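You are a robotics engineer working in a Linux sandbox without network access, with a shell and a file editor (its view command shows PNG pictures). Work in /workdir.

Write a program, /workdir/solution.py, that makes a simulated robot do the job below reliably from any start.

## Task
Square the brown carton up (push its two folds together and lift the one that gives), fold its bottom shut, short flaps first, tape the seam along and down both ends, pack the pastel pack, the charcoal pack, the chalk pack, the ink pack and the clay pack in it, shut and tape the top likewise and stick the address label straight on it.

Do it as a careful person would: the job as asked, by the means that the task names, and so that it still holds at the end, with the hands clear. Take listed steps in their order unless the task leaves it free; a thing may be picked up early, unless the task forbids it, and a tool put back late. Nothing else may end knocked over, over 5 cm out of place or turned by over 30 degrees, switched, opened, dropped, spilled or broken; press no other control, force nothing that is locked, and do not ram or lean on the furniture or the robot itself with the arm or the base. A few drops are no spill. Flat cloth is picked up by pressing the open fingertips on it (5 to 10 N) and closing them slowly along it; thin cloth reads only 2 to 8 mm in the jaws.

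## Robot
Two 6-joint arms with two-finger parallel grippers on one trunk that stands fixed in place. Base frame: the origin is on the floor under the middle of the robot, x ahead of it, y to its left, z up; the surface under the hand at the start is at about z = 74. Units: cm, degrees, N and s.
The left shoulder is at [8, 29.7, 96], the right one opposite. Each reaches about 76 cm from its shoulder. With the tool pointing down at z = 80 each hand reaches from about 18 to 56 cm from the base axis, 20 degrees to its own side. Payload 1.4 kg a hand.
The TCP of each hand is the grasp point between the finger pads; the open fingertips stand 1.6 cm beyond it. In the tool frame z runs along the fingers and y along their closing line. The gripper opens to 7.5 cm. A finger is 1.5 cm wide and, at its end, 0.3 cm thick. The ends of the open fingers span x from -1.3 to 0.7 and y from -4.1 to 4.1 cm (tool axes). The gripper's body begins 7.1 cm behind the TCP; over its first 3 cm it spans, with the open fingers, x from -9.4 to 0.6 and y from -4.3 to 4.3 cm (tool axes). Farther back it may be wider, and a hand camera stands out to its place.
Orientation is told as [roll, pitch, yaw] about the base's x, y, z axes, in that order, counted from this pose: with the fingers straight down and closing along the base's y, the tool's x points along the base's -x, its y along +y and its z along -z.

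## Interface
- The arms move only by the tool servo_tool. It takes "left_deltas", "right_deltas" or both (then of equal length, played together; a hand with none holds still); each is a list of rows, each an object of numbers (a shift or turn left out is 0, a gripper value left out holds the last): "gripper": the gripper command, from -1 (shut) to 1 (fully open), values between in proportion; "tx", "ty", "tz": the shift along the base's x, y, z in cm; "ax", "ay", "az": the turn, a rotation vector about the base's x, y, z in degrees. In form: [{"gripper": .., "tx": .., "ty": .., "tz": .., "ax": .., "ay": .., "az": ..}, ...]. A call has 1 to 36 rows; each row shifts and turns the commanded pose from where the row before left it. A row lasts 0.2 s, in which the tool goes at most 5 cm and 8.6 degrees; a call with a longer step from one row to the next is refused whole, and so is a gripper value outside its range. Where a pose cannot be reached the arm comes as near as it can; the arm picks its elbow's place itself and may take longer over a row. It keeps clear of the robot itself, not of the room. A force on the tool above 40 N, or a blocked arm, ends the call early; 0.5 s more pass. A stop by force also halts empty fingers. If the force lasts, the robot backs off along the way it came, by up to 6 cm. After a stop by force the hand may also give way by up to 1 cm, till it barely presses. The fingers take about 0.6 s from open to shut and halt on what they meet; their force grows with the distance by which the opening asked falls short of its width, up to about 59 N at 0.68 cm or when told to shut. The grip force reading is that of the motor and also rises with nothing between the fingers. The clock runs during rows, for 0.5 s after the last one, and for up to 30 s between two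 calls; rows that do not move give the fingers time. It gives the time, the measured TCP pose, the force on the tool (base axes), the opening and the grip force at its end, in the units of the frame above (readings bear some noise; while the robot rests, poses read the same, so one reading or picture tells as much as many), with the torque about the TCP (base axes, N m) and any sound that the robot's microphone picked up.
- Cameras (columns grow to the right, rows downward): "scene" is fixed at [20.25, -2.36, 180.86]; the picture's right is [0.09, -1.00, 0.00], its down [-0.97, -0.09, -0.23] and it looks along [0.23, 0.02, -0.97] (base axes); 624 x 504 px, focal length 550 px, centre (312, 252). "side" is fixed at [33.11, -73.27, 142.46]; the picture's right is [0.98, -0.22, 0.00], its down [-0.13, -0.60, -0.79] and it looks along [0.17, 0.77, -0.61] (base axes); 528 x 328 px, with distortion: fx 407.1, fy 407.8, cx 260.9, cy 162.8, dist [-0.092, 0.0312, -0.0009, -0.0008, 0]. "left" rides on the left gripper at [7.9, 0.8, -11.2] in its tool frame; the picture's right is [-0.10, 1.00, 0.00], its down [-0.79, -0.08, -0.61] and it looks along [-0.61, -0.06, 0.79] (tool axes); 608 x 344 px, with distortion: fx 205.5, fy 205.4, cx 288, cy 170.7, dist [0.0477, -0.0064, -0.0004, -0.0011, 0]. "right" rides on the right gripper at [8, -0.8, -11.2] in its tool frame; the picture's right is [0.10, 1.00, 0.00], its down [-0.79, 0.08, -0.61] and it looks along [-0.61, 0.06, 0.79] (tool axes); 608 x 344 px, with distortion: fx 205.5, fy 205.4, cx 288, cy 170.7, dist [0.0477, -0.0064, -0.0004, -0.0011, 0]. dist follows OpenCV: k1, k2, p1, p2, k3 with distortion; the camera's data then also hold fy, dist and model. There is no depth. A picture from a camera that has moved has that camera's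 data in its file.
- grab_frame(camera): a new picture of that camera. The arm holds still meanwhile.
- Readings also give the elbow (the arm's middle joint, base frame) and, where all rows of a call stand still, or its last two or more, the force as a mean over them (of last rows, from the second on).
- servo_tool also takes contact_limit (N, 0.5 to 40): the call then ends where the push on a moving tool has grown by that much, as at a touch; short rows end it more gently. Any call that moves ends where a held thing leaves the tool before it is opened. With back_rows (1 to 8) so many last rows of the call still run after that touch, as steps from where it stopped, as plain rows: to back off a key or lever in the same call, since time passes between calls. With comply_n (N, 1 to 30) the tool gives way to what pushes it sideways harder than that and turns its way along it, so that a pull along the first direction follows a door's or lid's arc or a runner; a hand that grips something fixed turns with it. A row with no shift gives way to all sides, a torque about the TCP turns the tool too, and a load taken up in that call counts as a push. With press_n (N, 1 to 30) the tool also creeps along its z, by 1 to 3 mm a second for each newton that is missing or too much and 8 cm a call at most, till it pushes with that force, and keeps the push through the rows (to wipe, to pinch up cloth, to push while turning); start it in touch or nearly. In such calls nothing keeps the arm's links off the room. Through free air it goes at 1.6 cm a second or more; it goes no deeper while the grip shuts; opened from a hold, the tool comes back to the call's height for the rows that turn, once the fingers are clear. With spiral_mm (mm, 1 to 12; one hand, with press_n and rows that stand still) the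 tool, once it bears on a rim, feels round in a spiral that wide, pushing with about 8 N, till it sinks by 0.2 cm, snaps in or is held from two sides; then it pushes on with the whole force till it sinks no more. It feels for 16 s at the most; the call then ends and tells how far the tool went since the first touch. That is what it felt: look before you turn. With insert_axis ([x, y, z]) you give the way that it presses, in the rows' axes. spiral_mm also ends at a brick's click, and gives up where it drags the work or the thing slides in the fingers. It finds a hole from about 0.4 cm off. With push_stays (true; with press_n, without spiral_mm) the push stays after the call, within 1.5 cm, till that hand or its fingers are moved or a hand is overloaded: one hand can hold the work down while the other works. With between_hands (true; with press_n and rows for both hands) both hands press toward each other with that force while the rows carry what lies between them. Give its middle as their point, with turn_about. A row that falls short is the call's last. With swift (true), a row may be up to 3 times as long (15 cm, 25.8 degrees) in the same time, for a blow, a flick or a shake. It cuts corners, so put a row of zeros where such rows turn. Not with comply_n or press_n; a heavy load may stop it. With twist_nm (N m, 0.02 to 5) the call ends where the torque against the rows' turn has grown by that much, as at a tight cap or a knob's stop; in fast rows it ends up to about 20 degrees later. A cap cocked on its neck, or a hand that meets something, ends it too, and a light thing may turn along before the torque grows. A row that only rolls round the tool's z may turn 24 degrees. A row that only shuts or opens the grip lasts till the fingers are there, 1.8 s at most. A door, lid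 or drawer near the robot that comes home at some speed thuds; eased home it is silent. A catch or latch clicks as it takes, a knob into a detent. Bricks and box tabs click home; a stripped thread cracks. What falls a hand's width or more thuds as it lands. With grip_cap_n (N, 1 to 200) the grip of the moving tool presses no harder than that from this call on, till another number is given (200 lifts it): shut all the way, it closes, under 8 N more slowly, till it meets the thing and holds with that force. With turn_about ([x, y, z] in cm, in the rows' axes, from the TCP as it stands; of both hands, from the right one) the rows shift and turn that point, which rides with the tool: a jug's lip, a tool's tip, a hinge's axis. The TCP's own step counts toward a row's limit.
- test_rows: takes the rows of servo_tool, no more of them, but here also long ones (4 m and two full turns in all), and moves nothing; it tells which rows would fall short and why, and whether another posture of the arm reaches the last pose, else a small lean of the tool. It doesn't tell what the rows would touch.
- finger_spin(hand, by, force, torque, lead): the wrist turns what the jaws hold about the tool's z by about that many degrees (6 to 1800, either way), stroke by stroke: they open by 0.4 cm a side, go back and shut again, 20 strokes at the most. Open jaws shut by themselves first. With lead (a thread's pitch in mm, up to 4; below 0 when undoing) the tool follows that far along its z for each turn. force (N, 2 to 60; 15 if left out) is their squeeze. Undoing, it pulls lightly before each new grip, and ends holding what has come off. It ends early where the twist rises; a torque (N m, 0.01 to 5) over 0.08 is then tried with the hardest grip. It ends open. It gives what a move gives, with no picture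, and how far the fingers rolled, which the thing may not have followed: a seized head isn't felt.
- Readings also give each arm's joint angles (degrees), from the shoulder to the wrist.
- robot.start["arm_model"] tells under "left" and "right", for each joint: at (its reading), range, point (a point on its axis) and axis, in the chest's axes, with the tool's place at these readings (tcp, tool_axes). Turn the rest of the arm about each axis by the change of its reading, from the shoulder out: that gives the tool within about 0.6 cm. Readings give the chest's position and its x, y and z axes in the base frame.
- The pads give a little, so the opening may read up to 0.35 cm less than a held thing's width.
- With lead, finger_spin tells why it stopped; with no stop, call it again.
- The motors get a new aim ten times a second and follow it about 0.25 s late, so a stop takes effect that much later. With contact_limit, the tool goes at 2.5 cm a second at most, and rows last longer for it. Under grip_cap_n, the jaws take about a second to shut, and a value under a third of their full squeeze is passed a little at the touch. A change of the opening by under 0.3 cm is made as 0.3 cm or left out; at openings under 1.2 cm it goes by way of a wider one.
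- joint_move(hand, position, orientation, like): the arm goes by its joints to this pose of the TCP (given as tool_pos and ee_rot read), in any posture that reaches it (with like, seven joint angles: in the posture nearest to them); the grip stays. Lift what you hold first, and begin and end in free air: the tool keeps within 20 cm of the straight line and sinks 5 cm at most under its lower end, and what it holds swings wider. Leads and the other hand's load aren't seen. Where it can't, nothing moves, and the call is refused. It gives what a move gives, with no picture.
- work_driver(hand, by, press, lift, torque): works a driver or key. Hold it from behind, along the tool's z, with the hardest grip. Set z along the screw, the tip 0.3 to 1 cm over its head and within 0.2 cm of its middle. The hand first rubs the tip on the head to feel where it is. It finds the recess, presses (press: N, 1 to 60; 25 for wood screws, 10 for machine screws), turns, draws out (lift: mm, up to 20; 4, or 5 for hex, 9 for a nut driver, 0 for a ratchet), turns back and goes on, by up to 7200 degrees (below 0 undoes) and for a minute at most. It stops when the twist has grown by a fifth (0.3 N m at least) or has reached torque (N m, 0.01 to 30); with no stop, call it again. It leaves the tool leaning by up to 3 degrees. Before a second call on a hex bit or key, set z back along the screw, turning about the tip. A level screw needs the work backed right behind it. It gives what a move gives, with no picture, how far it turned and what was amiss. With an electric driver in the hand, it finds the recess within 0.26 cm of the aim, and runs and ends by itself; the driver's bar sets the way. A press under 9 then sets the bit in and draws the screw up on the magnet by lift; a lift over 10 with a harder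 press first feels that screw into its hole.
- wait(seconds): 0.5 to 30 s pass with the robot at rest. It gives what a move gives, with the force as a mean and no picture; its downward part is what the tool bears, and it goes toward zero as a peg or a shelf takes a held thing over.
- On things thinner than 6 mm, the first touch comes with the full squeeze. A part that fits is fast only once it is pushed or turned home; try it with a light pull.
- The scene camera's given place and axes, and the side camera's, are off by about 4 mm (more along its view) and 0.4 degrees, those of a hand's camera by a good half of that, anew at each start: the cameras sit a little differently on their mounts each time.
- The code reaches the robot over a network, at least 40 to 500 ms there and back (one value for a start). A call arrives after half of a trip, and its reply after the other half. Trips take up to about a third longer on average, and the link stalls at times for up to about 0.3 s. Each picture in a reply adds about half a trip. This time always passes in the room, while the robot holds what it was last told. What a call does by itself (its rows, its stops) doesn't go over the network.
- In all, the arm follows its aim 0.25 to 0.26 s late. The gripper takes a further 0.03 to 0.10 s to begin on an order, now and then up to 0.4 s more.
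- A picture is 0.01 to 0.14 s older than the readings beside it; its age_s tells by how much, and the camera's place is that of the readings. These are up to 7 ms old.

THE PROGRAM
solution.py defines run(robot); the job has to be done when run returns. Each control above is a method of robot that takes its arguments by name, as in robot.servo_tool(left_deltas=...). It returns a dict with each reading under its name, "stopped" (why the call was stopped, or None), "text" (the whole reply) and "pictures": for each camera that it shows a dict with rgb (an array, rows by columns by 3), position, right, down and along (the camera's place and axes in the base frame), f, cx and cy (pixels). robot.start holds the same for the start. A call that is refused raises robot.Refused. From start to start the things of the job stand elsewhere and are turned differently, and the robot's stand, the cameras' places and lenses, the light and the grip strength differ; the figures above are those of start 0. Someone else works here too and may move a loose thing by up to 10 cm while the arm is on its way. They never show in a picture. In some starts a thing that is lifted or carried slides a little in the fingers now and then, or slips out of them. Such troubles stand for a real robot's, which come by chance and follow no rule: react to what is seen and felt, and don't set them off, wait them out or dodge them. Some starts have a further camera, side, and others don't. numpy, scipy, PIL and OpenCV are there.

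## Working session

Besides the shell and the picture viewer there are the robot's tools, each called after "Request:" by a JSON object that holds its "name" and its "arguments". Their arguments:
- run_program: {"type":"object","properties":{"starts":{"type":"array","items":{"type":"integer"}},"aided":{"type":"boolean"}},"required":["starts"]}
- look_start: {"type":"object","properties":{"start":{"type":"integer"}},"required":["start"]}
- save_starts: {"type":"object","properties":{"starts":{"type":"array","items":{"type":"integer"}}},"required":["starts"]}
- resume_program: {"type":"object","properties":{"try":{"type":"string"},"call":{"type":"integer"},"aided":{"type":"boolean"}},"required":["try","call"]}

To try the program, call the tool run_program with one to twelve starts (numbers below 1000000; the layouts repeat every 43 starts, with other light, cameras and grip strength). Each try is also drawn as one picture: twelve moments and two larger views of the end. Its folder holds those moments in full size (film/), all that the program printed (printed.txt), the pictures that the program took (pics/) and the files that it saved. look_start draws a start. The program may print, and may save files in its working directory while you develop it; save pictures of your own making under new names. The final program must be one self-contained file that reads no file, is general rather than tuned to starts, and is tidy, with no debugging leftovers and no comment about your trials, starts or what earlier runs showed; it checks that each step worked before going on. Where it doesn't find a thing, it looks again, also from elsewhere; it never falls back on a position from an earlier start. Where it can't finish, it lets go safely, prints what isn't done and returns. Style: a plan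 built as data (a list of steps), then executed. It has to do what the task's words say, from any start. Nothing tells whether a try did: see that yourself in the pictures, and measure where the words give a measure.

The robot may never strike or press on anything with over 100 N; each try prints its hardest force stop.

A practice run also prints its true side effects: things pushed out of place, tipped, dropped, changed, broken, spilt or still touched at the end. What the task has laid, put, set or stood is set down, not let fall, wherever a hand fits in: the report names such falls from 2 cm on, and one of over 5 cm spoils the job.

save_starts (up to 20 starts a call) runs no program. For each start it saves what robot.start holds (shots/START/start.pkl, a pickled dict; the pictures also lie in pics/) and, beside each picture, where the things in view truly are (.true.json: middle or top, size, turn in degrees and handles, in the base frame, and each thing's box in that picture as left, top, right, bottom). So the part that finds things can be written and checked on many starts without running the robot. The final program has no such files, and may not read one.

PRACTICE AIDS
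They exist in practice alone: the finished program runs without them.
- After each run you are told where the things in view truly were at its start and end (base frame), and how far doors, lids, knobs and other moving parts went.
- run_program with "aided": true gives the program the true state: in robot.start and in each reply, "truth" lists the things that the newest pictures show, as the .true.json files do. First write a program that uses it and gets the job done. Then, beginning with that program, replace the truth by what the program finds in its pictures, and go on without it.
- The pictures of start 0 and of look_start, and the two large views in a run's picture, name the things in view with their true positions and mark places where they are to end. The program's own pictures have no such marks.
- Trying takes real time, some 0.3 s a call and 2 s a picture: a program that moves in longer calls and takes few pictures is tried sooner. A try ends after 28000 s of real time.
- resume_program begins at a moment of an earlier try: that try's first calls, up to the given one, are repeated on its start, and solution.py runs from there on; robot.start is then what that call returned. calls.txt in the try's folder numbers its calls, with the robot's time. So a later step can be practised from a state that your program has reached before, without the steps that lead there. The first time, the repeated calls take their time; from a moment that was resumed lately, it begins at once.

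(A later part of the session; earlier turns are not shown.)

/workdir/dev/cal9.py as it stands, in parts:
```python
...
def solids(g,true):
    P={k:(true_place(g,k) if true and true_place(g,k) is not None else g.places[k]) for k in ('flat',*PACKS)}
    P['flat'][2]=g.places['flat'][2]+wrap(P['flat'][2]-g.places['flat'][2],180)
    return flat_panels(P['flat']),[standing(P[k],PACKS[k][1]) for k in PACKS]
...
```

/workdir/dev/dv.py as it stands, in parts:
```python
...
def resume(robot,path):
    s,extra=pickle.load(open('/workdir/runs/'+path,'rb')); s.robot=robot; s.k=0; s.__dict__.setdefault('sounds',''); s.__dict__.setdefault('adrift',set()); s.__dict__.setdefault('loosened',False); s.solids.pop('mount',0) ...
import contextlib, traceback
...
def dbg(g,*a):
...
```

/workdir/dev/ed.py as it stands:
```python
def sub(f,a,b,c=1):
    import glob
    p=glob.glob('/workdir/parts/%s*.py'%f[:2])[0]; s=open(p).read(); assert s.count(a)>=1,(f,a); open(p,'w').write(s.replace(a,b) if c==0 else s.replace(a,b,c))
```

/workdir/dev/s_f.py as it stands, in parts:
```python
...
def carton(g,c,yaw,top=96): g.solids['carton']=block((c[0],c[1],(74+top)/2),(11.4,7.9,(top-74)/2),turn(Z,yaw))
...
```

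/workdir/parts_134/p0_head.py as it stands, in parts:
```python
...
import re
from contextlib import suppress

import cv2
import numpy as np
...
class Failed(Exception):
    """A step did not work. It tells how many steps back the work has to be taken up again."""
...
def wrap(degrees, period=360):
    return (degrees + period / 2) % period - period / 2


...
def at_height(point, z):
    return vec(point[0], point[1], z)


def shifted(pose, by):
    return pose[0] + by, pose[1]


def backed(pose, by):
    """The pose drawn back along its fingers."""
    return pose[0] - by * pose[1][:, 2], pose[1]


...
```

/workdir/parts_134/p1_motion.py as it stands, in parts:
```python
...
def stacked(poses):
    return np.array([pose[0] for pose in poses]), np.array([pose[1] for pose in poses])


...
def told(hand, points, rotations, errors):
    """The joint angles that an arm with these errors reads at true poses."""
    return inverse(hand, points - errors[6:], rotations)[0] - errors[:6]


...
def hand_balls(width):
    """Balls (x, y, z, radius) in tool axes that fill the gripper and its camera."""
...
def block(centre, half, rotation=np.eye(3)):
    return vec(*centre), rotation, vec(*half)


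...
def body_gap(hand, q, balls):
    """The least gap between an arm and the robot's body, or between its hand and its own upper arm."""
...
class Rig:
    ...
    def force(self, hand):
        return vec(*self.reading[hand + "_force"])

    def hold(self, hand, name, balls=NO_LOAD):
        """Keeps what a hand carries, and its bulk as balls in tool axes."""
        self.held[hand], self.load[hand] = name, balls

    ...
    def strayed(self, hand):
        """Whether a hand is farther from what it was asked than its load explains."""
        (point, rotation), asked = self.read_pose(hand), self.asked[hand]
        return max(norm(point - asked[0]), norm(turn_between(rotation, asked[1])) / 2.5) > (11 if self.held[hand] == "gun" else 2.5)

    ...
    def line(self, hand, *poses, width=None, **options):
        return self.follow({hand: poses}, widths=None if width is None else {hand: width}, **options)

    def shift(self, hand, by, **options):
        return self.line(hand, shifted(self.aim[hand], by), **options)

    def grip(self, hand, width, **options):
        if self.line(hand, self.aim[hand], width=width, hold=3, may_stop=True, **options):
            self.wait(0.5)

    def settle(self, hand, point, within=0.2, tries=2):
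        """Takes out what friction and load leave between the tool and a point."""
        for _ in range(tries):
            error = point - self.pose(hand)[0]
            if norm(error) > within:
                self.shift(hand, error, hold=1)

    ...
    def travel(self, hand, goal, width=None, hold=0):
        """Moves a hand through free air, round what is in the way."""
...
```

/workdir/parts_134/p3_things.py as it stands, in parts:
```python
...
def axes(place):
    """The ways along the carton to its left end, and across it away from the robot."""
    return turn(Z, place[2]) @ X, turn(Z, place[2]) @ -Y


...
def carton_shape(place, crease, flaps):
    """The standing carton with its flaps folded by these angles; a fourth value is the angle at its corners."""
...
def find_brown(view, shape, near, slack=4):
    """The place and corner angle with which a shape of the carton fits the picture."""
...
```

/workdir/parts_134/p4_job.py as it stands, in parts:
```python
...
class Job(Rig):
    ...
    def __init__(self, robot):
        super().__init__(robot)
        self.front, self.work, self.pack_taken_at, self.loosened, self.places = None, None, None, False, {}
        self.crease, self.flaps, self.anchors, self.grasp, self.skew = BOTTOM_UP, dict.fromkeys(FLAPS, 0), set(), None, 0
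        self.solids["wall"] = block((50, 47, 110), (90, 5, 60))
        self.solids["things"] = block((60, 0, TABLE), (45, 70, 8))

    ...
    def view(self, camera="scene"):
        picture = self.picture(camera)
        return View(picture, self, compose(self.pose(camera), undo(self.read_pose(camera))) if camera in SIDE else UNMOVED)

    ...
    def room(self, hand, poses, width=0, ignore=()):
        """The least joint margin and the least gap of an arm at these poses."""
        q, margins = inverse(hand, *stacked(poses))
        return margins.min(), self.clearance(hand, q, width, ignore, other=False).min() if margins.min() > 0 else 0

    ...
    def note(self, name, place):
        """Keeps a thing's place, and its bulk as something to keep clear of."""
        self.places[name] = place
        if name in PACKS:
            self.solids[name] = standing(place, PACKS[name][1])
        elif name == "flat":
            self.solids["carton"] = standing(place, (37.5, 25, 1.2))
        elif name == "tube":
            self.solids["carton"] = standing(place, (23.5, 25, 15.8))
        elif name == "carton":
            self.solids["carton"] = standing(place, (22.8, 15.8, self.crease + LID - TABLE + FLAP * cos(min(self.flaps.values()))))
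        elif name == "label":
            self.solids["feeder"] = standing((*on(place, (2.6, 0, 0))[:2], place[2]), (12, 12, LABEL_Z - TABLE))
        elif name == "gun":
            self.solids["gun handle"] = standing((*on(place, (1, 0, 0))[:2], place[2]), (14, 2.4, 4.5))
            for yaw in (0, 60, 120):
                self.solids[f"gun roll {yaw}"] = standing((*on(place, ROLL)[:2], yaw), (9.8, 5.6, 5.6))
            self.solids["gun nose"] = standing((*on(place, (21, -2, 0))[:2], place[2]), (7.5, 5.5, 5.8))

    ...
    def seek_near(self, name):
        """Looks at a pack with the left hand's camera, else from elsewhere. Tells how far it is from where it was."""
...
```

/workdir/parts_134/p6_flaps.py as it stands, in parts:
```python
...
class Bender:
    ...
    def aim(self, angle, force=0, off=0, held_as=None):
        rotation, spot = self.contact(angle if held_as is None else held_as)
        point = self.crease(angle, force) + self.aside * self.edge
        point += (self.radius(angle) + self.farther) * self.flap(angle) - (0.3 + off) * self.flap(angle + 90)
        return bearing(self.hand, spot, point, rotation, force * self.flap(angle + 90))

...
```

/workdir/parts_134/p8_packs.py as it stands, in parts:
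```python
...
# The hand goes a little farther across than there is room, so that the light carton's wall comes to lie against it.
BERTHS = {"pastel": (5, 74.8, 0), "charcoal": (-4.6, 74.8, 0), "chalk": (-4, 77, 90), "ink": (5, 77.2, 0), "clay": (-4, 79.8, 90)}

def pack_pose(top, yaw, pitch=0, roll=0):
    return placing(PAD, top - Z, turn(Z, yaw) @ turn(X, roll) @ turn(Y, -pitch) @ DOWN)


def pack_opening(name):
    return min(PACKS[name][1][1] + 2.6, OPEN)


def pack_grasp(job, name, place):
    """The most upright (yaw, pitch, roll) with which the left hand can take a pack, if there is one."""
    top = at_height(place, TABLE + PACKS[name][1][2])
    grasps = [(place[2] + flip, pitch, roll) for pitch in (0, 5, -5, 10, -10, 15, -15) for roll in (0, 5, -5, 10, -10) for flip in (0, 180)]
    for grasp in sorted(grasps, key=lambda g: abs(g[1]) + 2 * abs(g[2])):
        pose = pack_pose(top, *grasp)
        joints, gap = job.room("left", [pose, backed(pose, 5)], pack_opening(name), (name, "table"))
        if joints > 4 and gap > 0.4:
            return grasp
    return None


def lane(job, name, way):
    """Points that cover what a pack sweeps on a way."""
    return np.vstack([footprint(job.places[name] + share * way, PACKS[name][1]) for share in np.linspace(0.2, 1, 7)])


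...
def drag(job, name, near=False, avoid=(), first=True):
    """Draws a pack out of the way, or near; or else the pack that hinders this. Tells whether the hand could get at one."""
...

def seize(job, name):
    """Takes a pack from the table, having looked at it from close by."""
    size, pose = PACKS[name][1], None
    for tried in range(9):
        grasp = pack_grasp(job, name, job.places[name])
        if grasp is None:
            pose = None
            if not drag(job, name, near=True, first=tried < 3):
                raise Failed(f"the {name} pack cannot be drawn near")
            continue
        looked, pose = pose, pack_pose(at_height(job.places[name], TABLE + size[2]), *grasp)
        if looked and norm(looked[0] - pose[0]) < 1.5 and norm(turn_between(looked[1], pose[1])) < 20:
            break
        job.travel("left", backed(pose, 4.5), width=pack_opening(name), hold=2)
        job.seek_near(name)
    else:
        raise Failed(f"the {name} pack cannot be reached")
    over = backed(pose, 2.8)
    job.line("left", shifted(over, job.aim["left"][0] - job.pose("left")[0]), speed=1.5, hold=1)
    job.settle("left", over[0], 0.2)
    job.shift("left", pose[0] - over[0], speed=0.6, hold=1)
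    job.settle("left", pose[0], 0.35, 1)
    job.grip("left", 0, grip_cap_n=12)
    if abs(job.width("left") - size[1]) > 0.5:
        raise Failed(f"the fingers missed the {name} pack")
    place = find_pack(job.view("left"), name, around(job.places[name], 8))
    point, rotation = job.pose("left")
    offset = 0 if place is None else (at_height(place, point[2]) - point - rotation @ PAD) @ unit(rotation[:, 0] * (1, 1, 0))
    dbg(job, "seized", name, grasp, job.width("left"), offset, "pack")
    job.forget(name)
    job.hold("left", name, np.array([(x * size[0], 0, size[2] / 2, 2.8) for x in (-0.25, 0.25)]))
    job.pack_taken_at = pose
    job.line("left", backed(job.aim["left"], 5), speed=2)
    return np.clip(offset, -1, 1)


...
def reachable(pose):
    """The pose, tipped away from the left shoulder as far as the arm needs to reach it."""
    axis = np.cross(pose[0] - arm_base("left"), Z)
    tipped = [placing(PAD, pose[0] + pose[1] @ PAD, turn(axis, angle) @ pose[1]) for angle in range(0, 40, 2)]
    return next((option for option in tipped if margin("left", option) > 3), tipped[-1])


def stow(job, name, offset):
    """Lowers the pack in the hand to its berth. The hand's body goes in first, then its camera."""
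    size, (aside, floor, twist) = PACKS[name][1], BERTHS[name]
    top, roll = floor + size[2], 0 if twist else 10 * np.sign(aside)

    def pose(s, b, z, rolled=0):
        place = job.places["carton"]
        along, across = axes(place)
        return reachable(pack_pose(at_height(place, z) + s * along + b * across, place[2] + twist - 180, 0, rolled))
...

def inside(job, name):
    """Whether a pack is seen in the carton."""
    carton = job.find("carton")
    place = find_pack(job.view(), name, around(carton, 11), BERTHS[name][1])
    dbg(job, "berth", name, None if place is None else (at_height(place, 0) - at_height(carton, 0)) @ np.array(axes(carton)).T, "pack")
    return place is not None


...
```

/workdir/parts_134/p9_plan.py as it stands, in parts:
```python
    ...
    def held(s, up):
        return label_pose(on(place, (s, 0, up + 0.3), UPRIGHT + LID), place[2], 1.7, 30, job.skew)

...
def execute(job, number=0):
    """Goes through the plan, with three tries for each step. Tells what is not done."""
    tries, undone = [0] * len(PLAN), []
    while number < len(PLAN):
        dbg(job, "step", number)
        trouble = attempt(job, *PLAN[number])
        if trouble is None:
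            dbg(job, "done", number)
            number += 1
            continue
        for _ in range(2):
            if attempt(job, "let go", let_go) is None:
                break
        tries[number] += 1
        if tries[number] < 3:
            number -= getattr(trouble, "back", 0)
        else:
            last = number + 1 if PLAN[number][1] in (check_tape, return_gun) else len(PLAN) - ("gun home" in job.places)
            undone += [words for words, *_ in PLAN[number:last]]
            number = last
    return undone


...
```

```bash
cd /workdir; cp -r parts parts_136; cat > dev/e.py <<'EOF'
from ed import sub
import re
s=open('/workdir/parts/p8_packs.py').read()
a=s.index('def pack_grasp('); b=s.index('def lane(')
s=s[:a]+'''def grasp_pose(name, place, grasp):
    """The pose that takes a pack; a grasp is (yaw from the pack's, pitch, roll)."""
    return pack_pose(at_height(place, TABLE + PACKS[name][1][2]), place[2] + grasp[0], *grasp[1:])


def grasp_room(job, name, place, grasp):
    """How much more room a grasp leaves the left arm than it needs."""
    poses, width = [backed(grasp_pose(name, place, grasp), by) for by in (0, 5)], pack_opening(name)
    joints, gap = job.room("left", poses, width, (name, "table"))
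    return min(joints / 4 - 1, gap - 0.4, body_gap("left", told("left", *stacked(poses), job.errors["left"]), hand_balls(width)).min() - 2.3)


def pack_grasp(job, name, place):
    """The most upright grasp with which the left hand can take a pack, if there is one. After a failure it asks for more room."""
    grasps = [(flip, pitch, roll) for pitch in (0, 5, -5, 10, -10, 15, -15) for roll in (0, 5, -5, 10, -10) for flip in (0, 180)]
    grasps.sort(key=lambda grasp: abs(grasp[1]) + 2 * abs(grasp[2]))
    return next((grasp for grasp in grasps if grasp_room(job, name, place, grasp) > 0.3 * job.failures), None)


'''+s[b:]
a=s.index('def seize('); b=s.index('    over = backed(pose, 2.8)')
s=s[:a]+'''def reach_for(job, name):
    """Brings the open left hand over a pack, drawing that near first if need be. Tells the pose that takes it."""
    for tried in range(9):
        known = job.places[name]
        grasp = pack_grasp(job, name, known)
        if grasp is not None:
            job.travel("left", backed(grasp_pose(name, known, grasp), 4.5), width=pack_opening(name), hold=2)
            moved, place = job.seek_near(name), job.places[name]
            if moved < 1.5 and abs(wrap(place[2] - known[2])) < 15 and grasp_room(job, name, place, grasp) > -0.5:
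                dbg(job, "grasp", grasp)
                return grasp_pose(name, place, grasp)
        elif not drag(job, name, near=True, first=tried < 3):
            break
    raise Failed(f"the {name} pack cannot be reached")


def seize(job, name):
    """Takes a pack from the table. Tells how far its middle lies from the pads, along it."""
    size, pose = PACKS[name][1], reach_for(job, name)
'''+s[b:]
s=s.replace('dbg(job, "seized", name, grasp, job.width','dbg(job, "seized", name, job.width')
a=s.index('def stow('); b=s.index('def inside(')
s=s[:a]+'''def berth_pose(job, name, s, b, z, roll=0):
    """The pose that holds a pack's top so far along and across the carton, at a height."""
    place = job.places["carton"]
    along, across = axes(place)
    return reachable(pack_pose(at_height(place, z) + s * along + (b + job.off_across) * across, place[2] + BERTHS[name][2] - 180, 0, roll))


def sight_carton(job):
    """Learns how far across from its known place the left hand's camera, between the long flaps, sees the carton."""
    place = job.places["carton"]
    seen = find_brown(job.view("left"), lambda values: carton_shape(values, UPRIGHT, job.flaps), place, 0.3)
    dbg(job, "carton from the hand", None if seen is None else (at_height(seen - place, 0) @ np.array(axes(place)).T, seen[2:] - place[2:]))
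    if seen is not None and abs(seen[2] - place[2]) < 10:
        job.off_across = np.clip(at_height(seen - place, 0) @ axes(place)[1], -2.5, 2.5)


def lower_pack(job, name, entry, s, b):
    """Lowers a pack to its berth, the hand's body first and then its camera, and lets go of it if it got there."""
    size, (aside, floor, twist) = PACKS[name][1], BERTHS[name]
    top, roll, pose = floor + size[2], 0 if twist else 10 * np.sign(aside), partial(berth_pose, job, name)
    start = pose(*entry, 88.5 if twist else 86.5)
    job.line("left", start, speed=2, hold=1)
    job.settle("left", start[0], 0.3, 1)
    lag = (job.aim["left"][0] - job.pose("left")[0]) * (1, 1, 0)
    way = [pose(s, b, 88.5)] if twist else [pose(*entry, 84.2), pose(-0.8, entry[1], 83.6), pose(s, b, max(82, top + 1.3), roll)]
    way.append(pose(s, b, top + 1.2, roll))
    job.line("left", *[shifted(step, lag) for step in way], speed=1.2, spin=5, hold=1)
    job.settle("left", way[-1][0], 0.3, 1)
    job.shift("left", -1.5 * Z, speed=0.7, hold=1)
    dbg(job, "stowed", name, b, job.pose("left")[0][2] - way[-1][0][2] + 1.2, job.force("left"), "pack")
    if job.pose("left")[0][2] < way[-1][0][2] + 0.5:
        job.grip("left", size[1] + 0.9)
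        job.hold("left", None)
    out = backed((job.pose("left")[0], way[-1][1]), 3.2)
    job.line("left", out, way[0] if twist else pose(-0.3, entry[1], max(84, top + 3.5)), shifted(start, Z / 2), speed=2)


def stow(job, name, offset):
    """Puts the pack in the hand into the carton. Where the hand is held up, it tries a little to the side."""
    size, (aside, _, twist) = PACKS[name][1], BERTHS[name]
    entry, s = ((0, 0.3 * aside), 0) if twist else ((1.5, 0.2 * aside), np.clip(0.25 - offset, -0.8, 0.6))
    over = partial(berth_pose, job, name, *entry)
    for _ in range(3):
        job.travel("left", over(94.5 + size[2]), hold=2)
        if not job.moved("carton"):
            break
    if not twist:
        sight_carton(job)
    job.line("left", over(94.5 + size[2]), over(91), speed=2)
    for nudge in (0, -1, -2, 1):
        if job.held["left"]:
            lower_pack(job, name, entry, s, aside + nudge)
    job.line("left", over(97), speed=2)
    if job.held["left"]:
        raise Failed("the hand did not get down into the carton")


'''+s[b:]
s=s.replace('''BERTHS = {"pastel": (5, 74.8, 0), "charcoal": (-4.6, 74.8, 0), "chalk": (-4, 77, 90), "ink": (5, 77.2, 0), "clay": (-4, 79.8, 90)}''','''BERTHS = {"pastel": (4.7, 74.8, 0), "charcoal": (-4.5, 74.8, 0), "chalk": (-3.9, 77, 90), "ink": (4, 77.2, 0), "clay": (-4, 79.8, 90)}''')
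open('/workdir/parts/p8_packs.py','w').write(s)
sub('p0','from contextlib import suppress\n','from contextlib import suppress\nfrom functools import partial\n')
sub('p4','''        self.solids["wall"] = block((50, 47, 110)''','''        self.failures, self.off_across = 0, 0
        self.solids["wall"] = block((50, 47, 110)''')
sub('p9','''        dbg(job, "step", number)
''','''        dbg(job, "step", number)
        job.failures = tries[number]
''')
sub('p4','''self.crease + LID - TABLE + FLAP * cos(min(self.flaps.values()))))''','''self.crease + LID - TABLE + max(FLAP * cos(min(self.flaps.values())), 1.2)))''')
sub('p1','''(11 if self.held[hand] == "gun" else 2.5)''','''(11 if self.held[hand] == "gun" else 3.8)''')
EOF
cd dev; python3 e.py; sed -i "s/s.__dict__.setdefault('loosened',False);/s.__dict__.setdefault('loosened',False); s.__dict__.setdefault('off_across',0);/" dv.py; cd ..; cat parts/p6_flaps.py
```

```text
# ---------------------------------------------------------------- the flaps

FACE = vec(0.4, 0, 1.6)


def other(hand):
    return "right" if hand == "left" else "left"


def short_grip(job, depth):
    """The left hand's pose on the upright short flap at its end."""
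    along, across = axes(job.places["carton"])
    rotation = frame(sin(28) * across - cos(28) * Z, -across)
    point = at_height(job.places["carton"], job.crease + 3) + HALF_LONG * along + 0.5 * across
    return backed(placing(TIP, point, rotation), (4.5 - depth) / cos(28))


def long_grip(job, depth):
    """The right hand's pose on the upright near long flap."""
    along, across = axes(job.places["carton"])
    lean = 44 - 1.3 * depth
    point = at_height(job.places["carton"], job.crease + 7.85 - depth) + (0.6 * depth - 9.7) * along - HALF_SHORT * across
    return placing(TIP, point, frame(sin(lean) * along - cos(lean) * Z, -along))


def hold_flap(job, hand, grip):
    """Holds the carton still by an upright flap."""
    if hand in job.anchors:
        return
    for _ in range(3):
        job.travel(hand, grip(job, -2), width=5, hold=1)
        if job.anchors or not job.moved("carton"):
            break
    job.line(hand, shifted(grip(job, 4.5), job.aim[hand][0] - job.pose(hand)[0]), speed=2, hold=1)
    job.settle(hand, grip(job, 4.5)[0], 0.3, 1)
    job.grip(hand, 0, grip_cap_n=200)
    dbg(job, "hold", hand, job.width(hand), "truth")
    if not 0.1 < job.width(hand) < 1:
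        raise Failed("the fingers missed the flap")
    job.anchors.add(hand)


def leave_flap(job, hand, grip):
    if hand in job.anchors:
        job.grip(hand, 5)
        job.line(hand, grip(job, -2))
        job.anchors.remove(hand)


def at_long_wall(job, hand):
    """The tool's axes and the spot of it that touches. The left hand leans in along the far wall, the right one against the near wall."""
    along, across = axes(job.places["carton"])
    if hand == "left":
        return turn(along, -5) @ frame(-sin(53) * along - cos(53) * Z, along), FACE
    return leaning(heading(across), 36, 85), TIP


class Bender:
    """Pushes a flap over with shut fingertips. It feels where they are, and adapts its push so that they do not slide."""

    # How far to bend, the first force, the angle by which the flap may run ahead, the fingertips' last distance from the
    # crease, and how far the wall gives way unfelt for each newton.
    WAYS = {"left": (153, 6, 6, 5.8, 0), "right": (153, 6, 6, 5.8, 0), "far": (87, 8.3, 3, 4.7, 0.06), "near": (87, 8.3, 3, 5.2, 0.06)}

    def __init__(self, job, name):
        self.job, self.name, self.short, self.hand = job, name, name in SIDE, {"far": "left", "near": "right"}.get(name, name)
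        self.until, self.force, self.lead, self.last_radius, self.give = self.WAYS[name]
        self.along, self.across = axes(job.places["carton"])
        self.end = SIDE[self.hand] * self.along
        self.out, self.edge = (self.end, self.across) if self.short else (SIDE[self.hand] * self.across, self.end)
        self.hinge = at_height(job.places["carton"], job.crease)
        self.hinge += HALF_LONG * self.out if self.short else HALF_SHORT * self.out + 0.8 * self.end + 0.35 * Z
        self.angle, self.farther, self.aside, self.drift = job.flaps[name], 0, 0, 0 * Z

    def flap(self, angle):
        return cos(angle) * Z - sin(angle) * self.out

    def crease(self, angle, force):
        return self.hinge + self.drift - self.give * force * cos(angle) * self.out

    def radius(self, angle):
        return np.interp(angle, (25, 70), (5.8 if self.short else 5.6, self.last_radius))

    def contact(self, angle):
        """The tool's axes, and the spot of it that touches."""
        if not self.short:
            return at_long_wall(self.job, self.hand)
        lean, spin = np.interp(angle, (0, 60, 80, 100, 130, 160), (28, 34, 38, 40, 28, 12)), np.interp(angle, (15, 60), (0, 90))
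        rotation = turn(self.along, -10) @ frame(-sin(lean) * self.end - cos(lean) * Z, sin(spin) * self.end - cos(spin) * self.across)
        return rotation, vec(0.4 * sin(spin), 0, 1.6)

    def aim(self, angle, force=0, off=0, held_as=None):
        rotation, spot = self.contact(angle if held_as is None else held_as)
        point = self.crease(angle, force) + self.aside * self.edge
        point += (self.radius(angle) + self.farther) * self.flap(angle) - (0.3 + off) * self.flap(angle + 90)
        return bearing(self.hand, spot, point, rotation, force * self.flap(angle + 90))

    def way(self):
        return self.hand, [self.aim(0, off=2.7)] + [self.aim(angle) for angle in range(0, self.until, 20)]

    def feel(self, goal, force):
        """The flap's angle, and how far the fingertips are from the crease and from their place along it."""
        arm = self.job.spot(self.hand, self.contact(goal)[1]) + 0.3 * self.flap(goal + 90) - self.crease(goal, force)
        return goal + wrap(np.degrees(np.arctan2(-arm @ self.out, arm[2])) - goal), np.hypot(arm @ self.out, arm[2]), arm @ self.edge

    def bend(self, backing, drift):
        """Bends the flap step by step, and tells whether it got there.

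        The other hand takes the push: backing gives its aim for a level force, and drift how far the carton has given way.
        """
        job, hand, force, angles = self.job, self.hand, self.force, [0] * 4
        approach = [self.aim(angle, off=2.7) for angle in np.linspace(0, self.angle, int(self.angle / 20) + 2)]
        job.travel(hand, approach[0], width=0)
        job.line(hand, *approach[1:], speed=2)
        job.settle(hand, approach[-1][0], 0.3, 1)
        lag = (job.aim[hand][0] - approach[-1][0]) * self.short
        self.farther, self.aside = lag @ self.flap(self.angle), lag @ self.edge
        steps = [(self.angle, 0), (self.angle + 15, 0.6 * force), (self.angle + 23, force)]
        for _ in range(24):
            job.follow({hand: [self.aim(*step) for step in steps], other(hand): [backing(push * cos(angle)) for angle, push in steps]},
                       speed=1.2, spin=5)
            self.drift, goal = drift(), steps[-1][0]
            self.angle, reach, off = self.feel(goal, force)
            dbg(job, self.name, round(goal), round(self.angle), reach, off, force, self.farther, self.drift @ self.out, *["truth"] * (not self.short))
            if not 2.8 < reach < 7.7 or not self.short and self.angle > 102:
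                job.flaps[self.name] = max(job.flaps[self.name], 0.62 * goal)
                break
            job.flaps[self.name] = max(job.flaps[self.name], 0.62 * self.angle - 3)
            angles.append(self.angle)
            if self.angle > self.until or 118 < self.angle < angles[-5] + 3:
                return True
            force = np.clip(force + 0.12 * (goal + self.lead - self.angle), 3, 13)
            self.farther = np.clip(self.farther * (1 if self.short else 0.6) + 0.45 * (self.radius(self.angle) - reach), -1.2, 1.4 if self.short else 0.6)
            self.aside = np.clip(self.aside - 0.5 * off, -1.5, 1.5) * self.short
            steps = [(min(self.angle + 10, self.until + 7), force)]
        return False

    def finish(self, bent):
        """Holds the bent flap till its crease has set, and lets it spring back."""
        job = self.job
        if not bent:
            here = job.pose(self.hand)
            job.line(self.hand, here, shifted(here, 4 * Z), shifted(here, self.out + 9 * Z), speed=2)
            raise Failed(f"the fingers slid off the {self.name} flap")
        job.wait(3 if self.short else 5)
        dbg(job, "bent", vec(*self.feel(self.angle, 0)), "truth")
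        self.farther = self.aside = 0
        steps = [(at, off) for at, off in ((130, 0), (100, 0), (75, 1), (55, 2.5)) if at < self.angle] + [(30, 5)]
        job.line(self.hand, *[self.aim(at, off=off, held_as=self.angle) for at, off in steps], speed=2)
        job.note("carton", job.places["carton"])


def keep_in_reach(job, name):
    """Looks at the carton, and steers it back if it stands so that the hands cannot hold it and fold a short flap."""
    job.find("carton")
    ways = [("left", [short_grip(job, -2)]), ("right", [long_grip(job, -2)]), Bender(job, name).way()]
    if any(min(job.room(hand, poses, 0, ("carton", *PACKS))) < 0 for hand, poses in ways):
        steer(job, 96, 0.8)


def fold_short(job, name):
    """Bends a short flap far in, so that it springs back to level. The other hand holds an upright flap."""
    anchor = other(name)
    if not job.anchors:
        keep_in_reach(job, name)
    hold_flap(job, anchor, long_grip if anchor == "right" else short_grip)
    leave_flap(job, name, short_grip if name == "left" else long_grip)
    bender, rest, origin = Bender(job, name), job.aim[anchor], job.pose(anchor)[0]
    bent = bender.bend(lambda push: pushing(anchor, rest, 0 * Z, 0.6 * push * bender.out), lambda: (job.pose(anchor)[0] - origin) * (1, 1, 0))
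    job.line(anchor, rest)
    bender.finish(bent)


def behind_wall(job, hand, force=0, off=0, up=0):
    """The aim with which shut fingers back a long wall at its crease: the left hand's the far one, the right hand's the near one."""
    along, across = axes(job.places["carton"])
    (rotation, spot), (s, thick) = at_long_wall(job, hand), ((-0.5, 1.2) if hand == "left" else (1, 0.3))
    point = at_height(job.places["carton"], job.crease - 2 + up) + s * along + (HALF_SHORT + thick + off) * SIDE[hand] * across
    return bearing(hand, spot, point, rotation, -force * (SIDE[hand] * across + 0.25 * Z))


def fold_long(job, name):
    """Folds a long flap while the other hand backs the opposite wall."""
    hand = "right" if name == "far" else "left"
    leave_flap(job, "right", long_grip)
    steer(job, TAPING_YAW, 1.2 if name == "far" else 1.8)
    for _ in range(3):
        job.travel(hand, behind_wall(job, hand, 0, 2.5, 3), width=0, hold=1)
        if not job.moved("carton"):
            break
    job.line(hand, behind_wall(job, hand, 0, 2), hold=1, speed=1.5)
    job.settle(hand, behind_wall(job, hand, 0, 2)[0], 0.3, 1)
    job.line(hand, behind_wall(job, hand), speed=0.7)
    bender, wall = Bender(job, name), behind_wall(job, hand)[0]
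    bent = bender.bend(lambda push: behind_wall(job, hand, 0.8 * push), lambda: (job.pose(hand)[0] - wall) @ bender.out * bender.out)
    job.line(hand, behind_wall(job, hand), behind_wall(job, hand, 0, 3), behind_wall(job, hand, 0, 3, 5))
    bender.finish(bent)


# ---------------------------------------------------------------- moving the carton between two fingertips

PIVOT_Z = 82.6


class Clamp:
    """Holds the carton with shut fingertips on the middles of its end walls, or of its sides.

    Fingers that lean by 42 degrees or less get a hold on the card; flatter ones reach farther, but slide.
    """

    def __init__(self, job, z, lean, roll, force, swing=10, sideways=False):
        self.job, self.z, self.lean, self.roll, self.force, self.swing, self.sideways = job, z, lean, roll, force, swing, sideways

    def axis(self, place, limit=(0, 180)):
        return axes((0, 0, np.clip(place[2] - 90 * self.sideways, *limit)))[0]

    def pose(self, hand, place, off=0, up=0):
        side, half = SIDE[hand], HALF_SHORT if self.sideways else HALF_LONG
        facing = self.axis(place, vec(69, 111) + 11 * side)
        rotation = turn(facing, -self.swing) @ leaning(heading(-side * facing), self.lean, -self.roll * side)
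        return placing(TIP, at_height(place, self.z + up) + (half + 0.5 + off) * side * self.axis(place), rotation)

    def reaches(self, *places):
        rooms = [self.job.room(hand, [self.pose(hand, place, off) for place in places for off in (0, 2.5)], 0, ("carton", *PACKS)) for hand in SIDE]
        return all(joints > 0 and gap > -0.5 for joints, gap in rooms)

    def carry(self, places, up=0, share=1, speed=1, spin=4, hold=1, **options):
        self.job.follow({hand: [pushing(hand, self.pose(hand, place, 0, up), TIP, 0.45 * Z * (up > 1) - share * self.force * side * self.axis(place))
                                for place in places] for hand, side in SIDE.items()}, speed, spin, hold=hold, **options)

    def take(self):
        job = self.job
        for _ in range(3):
            for hand in SIDE:
                job.travel(hand, self.pose(hand, job.places["carton"], 2.5), width=0, hold=1)
            if not job.moved("carton"):
                break
        place = job.places["carton"][:3]
        for hand in SIDE:
            job.settle(hand, self.pose(hand, place, 2.5)[0], 0.25, 1)
        for share in (0, 1):
            self.carry([place], share=share, hold=share)
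        return place

    def leave(self, place):
        self.job.follow({hand: [self.pose(hand, place, off, up) for off, up in ((0, 0), (2.5, 0), (3, 3))] for hand in SIDE}, speed=1.5)
        self.job.note("carton", place)


def choose_clamp(job, place, goal):
    """A hold that brings the carton to a goal, or else as far towards it as can be, and that place."""
    z, lean, force = job.crease - 2.5, np.interp(job.work[0], (41, 43.5), (50, 56)), 5.5 if job.crease == BOTTOM_UP else 8
    way = vec(*goal[:2], max(goal[2], 112) if place[2] > 120 else goal[2]) - place
    outward = vec(*-3 * axes(place)[0][:2], np.clip(way[2], -10, 10))
    for to in place + np.array([way, way + (2, -0.5, 0), 0.6 * way, 0.3 * way, outward]):
        for swing in (10, 25, 40, -10):
            for fits, clamp in ((max(place[2], to[2]) < 120, Clamp(job, z, 42, 70, force, swing)),
                                (min(place[2], to[2]) > 120 and to[2] > place[2] - 12, Clamp(job, z, 42, 70, force, swing, True)),
                                (True, Clamp(job, z, lean, 10, force, swing))):
                if fits and clamp.reaches(place, to):
                    return clamp, to
    raise Failed("the carton is out of reach")


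def astray(place, goal):
    """How far a place is from a goal, in shares of what does no harm."""
    return max(norm((place - goal)[:2]) / 2.5, abs(place[2] - goal[2]) / 5)


def steer(job, yaw, slack=1):
    """Slides and turns the carton to the work place, unless it is near enough. The fingers lead it by as much as it trails."""
    goal = vec(*job.work, yaw)
    for passes in range(7):
        place = job.find("carton")[:3]
        if astray(place, goal) < slack + 0.15 * passes:
            return
        if passes == 6:
            raise Failed("the carton would not follow the fingers")
        clamp, to = choose_clamp(job, place, goal)
        aim, ahead = clamp.take(), to
        for _ in range(4):
            clamp.carry(np.linspace(aim, ahead, int(astray(aim, ahead) / 3) + 2)[1:], speed=1.2, hold=2)
            job.note("carton", ahead)
            job.seek(job.view(), "carton")
            before, place, aim = place, job.places["carton"][:3], ahead
            ahead = to + np.clip(aim + 0.8 * (to - place) - to, (-2.5, -2.5, -16), (2.5, 2.5, 16))
            dbg(job, "steer", clamp.lean, clamp.sideways, clamp.swing, to, aim, place)
            if not 0.5 < astray(place, to) < astray(before, to) + 0.3 or clamp.lean > 45 or not clamp.reaches(ahead):
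                break
        clamp.leave((aim + place) / 2)


def turn_over(job):
    """Lifts the carton by its ends, below its middle, so that its shut end swings down."""
    steer(job, 90, 1.8)
    x, clamp = max(min(job.work[0], 40), job.front + 9), Clamp(job, PIVOT_Z, 42, 70, 7, 20)
    goal = vec(x - 1, max(job.work[1], 1.5 * (x - 40)), 90)
    clamp.carry(np.linspace(clamp.take(), goal, 4)[1:], hold=0)
    for clamp.swing, hold in ((20, 1), (-20, 3), (0, 1)):
        clamp.carry([goal], 7.4, spin=5, hold=hold)
    dbg(job, "hung", "truth")
    clamp.carry([goal], 2.5, hold=0)
    clamp.carry([goal], 0, speed=0.3, may_stop=True)
    clamp.leave(goal)
    if tape_leg(job, "left")[:, 0].min() > LEG_CONTRAST:
        raise Failed("the carton did not swing over")
    job.crease, job.flaps = UPRIGHT, dict.fromkeys(FLAPS, 0)
    job.find("carton")
```

```bash
cd /workdir; grep -n -E "TROUBLE|Could|=====" runs/136_start79/log.txt | tail -12; awk '/===== 22/{n++} n==1' runs/136_start79/log.txt | head -45 | cut -c1-150; awk '/===== 10/{n++} n==1' runs/136_start79/log.txt | head -5 | cut -c1-150
```

```text
67:===== 8 fold the bottom's right short flap
82:===== 9 fold the bottom's left short flap
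95:===== 10 fold the bottom's far long flap
126:TROUBLE [251] Failed fold_long:199 > finish:146
127:Could not fold the bottom's far long flap: the fingers slid off the far flap
128:===== 10 fold the bottom's far long flap
155:TROUBLE [317] Failed fold_long:199 > finish:146
156:Could not fold the bottom's far long flap: the fingers slid off the far flap
157:===== 10 fold the bottom's far long flap
184:TROUBLE [383] Failed fold_long:199 > finish:146
185:Could not fold the bottom's far long flap: the fingers slid off the far flap
186:===== 29 put the gun back
===== 10 fold the bottom's far long flap
[182 t362] seek carton [ 41.1  -0.6 106.9  91.3] err [0.2 0.2 1.9] shear 92 lb98 rb92
[185 t370] seek carton [ 41.1  -0.5 105.4  93.1] err [0.2 0.2 0.4] shear 92 lb98 rb92
[191 t380] seek carton [ 41.8   1.1 148.5  92. ] err [ 0.3  0.2 -0.5] shear 92 lb98 rb92
[191 t380] steer 50.0 False 10 [ 40.5   0.  153. ] [ 40.5   0.  153. ] [ 41.8   1.1 148.5] 
```

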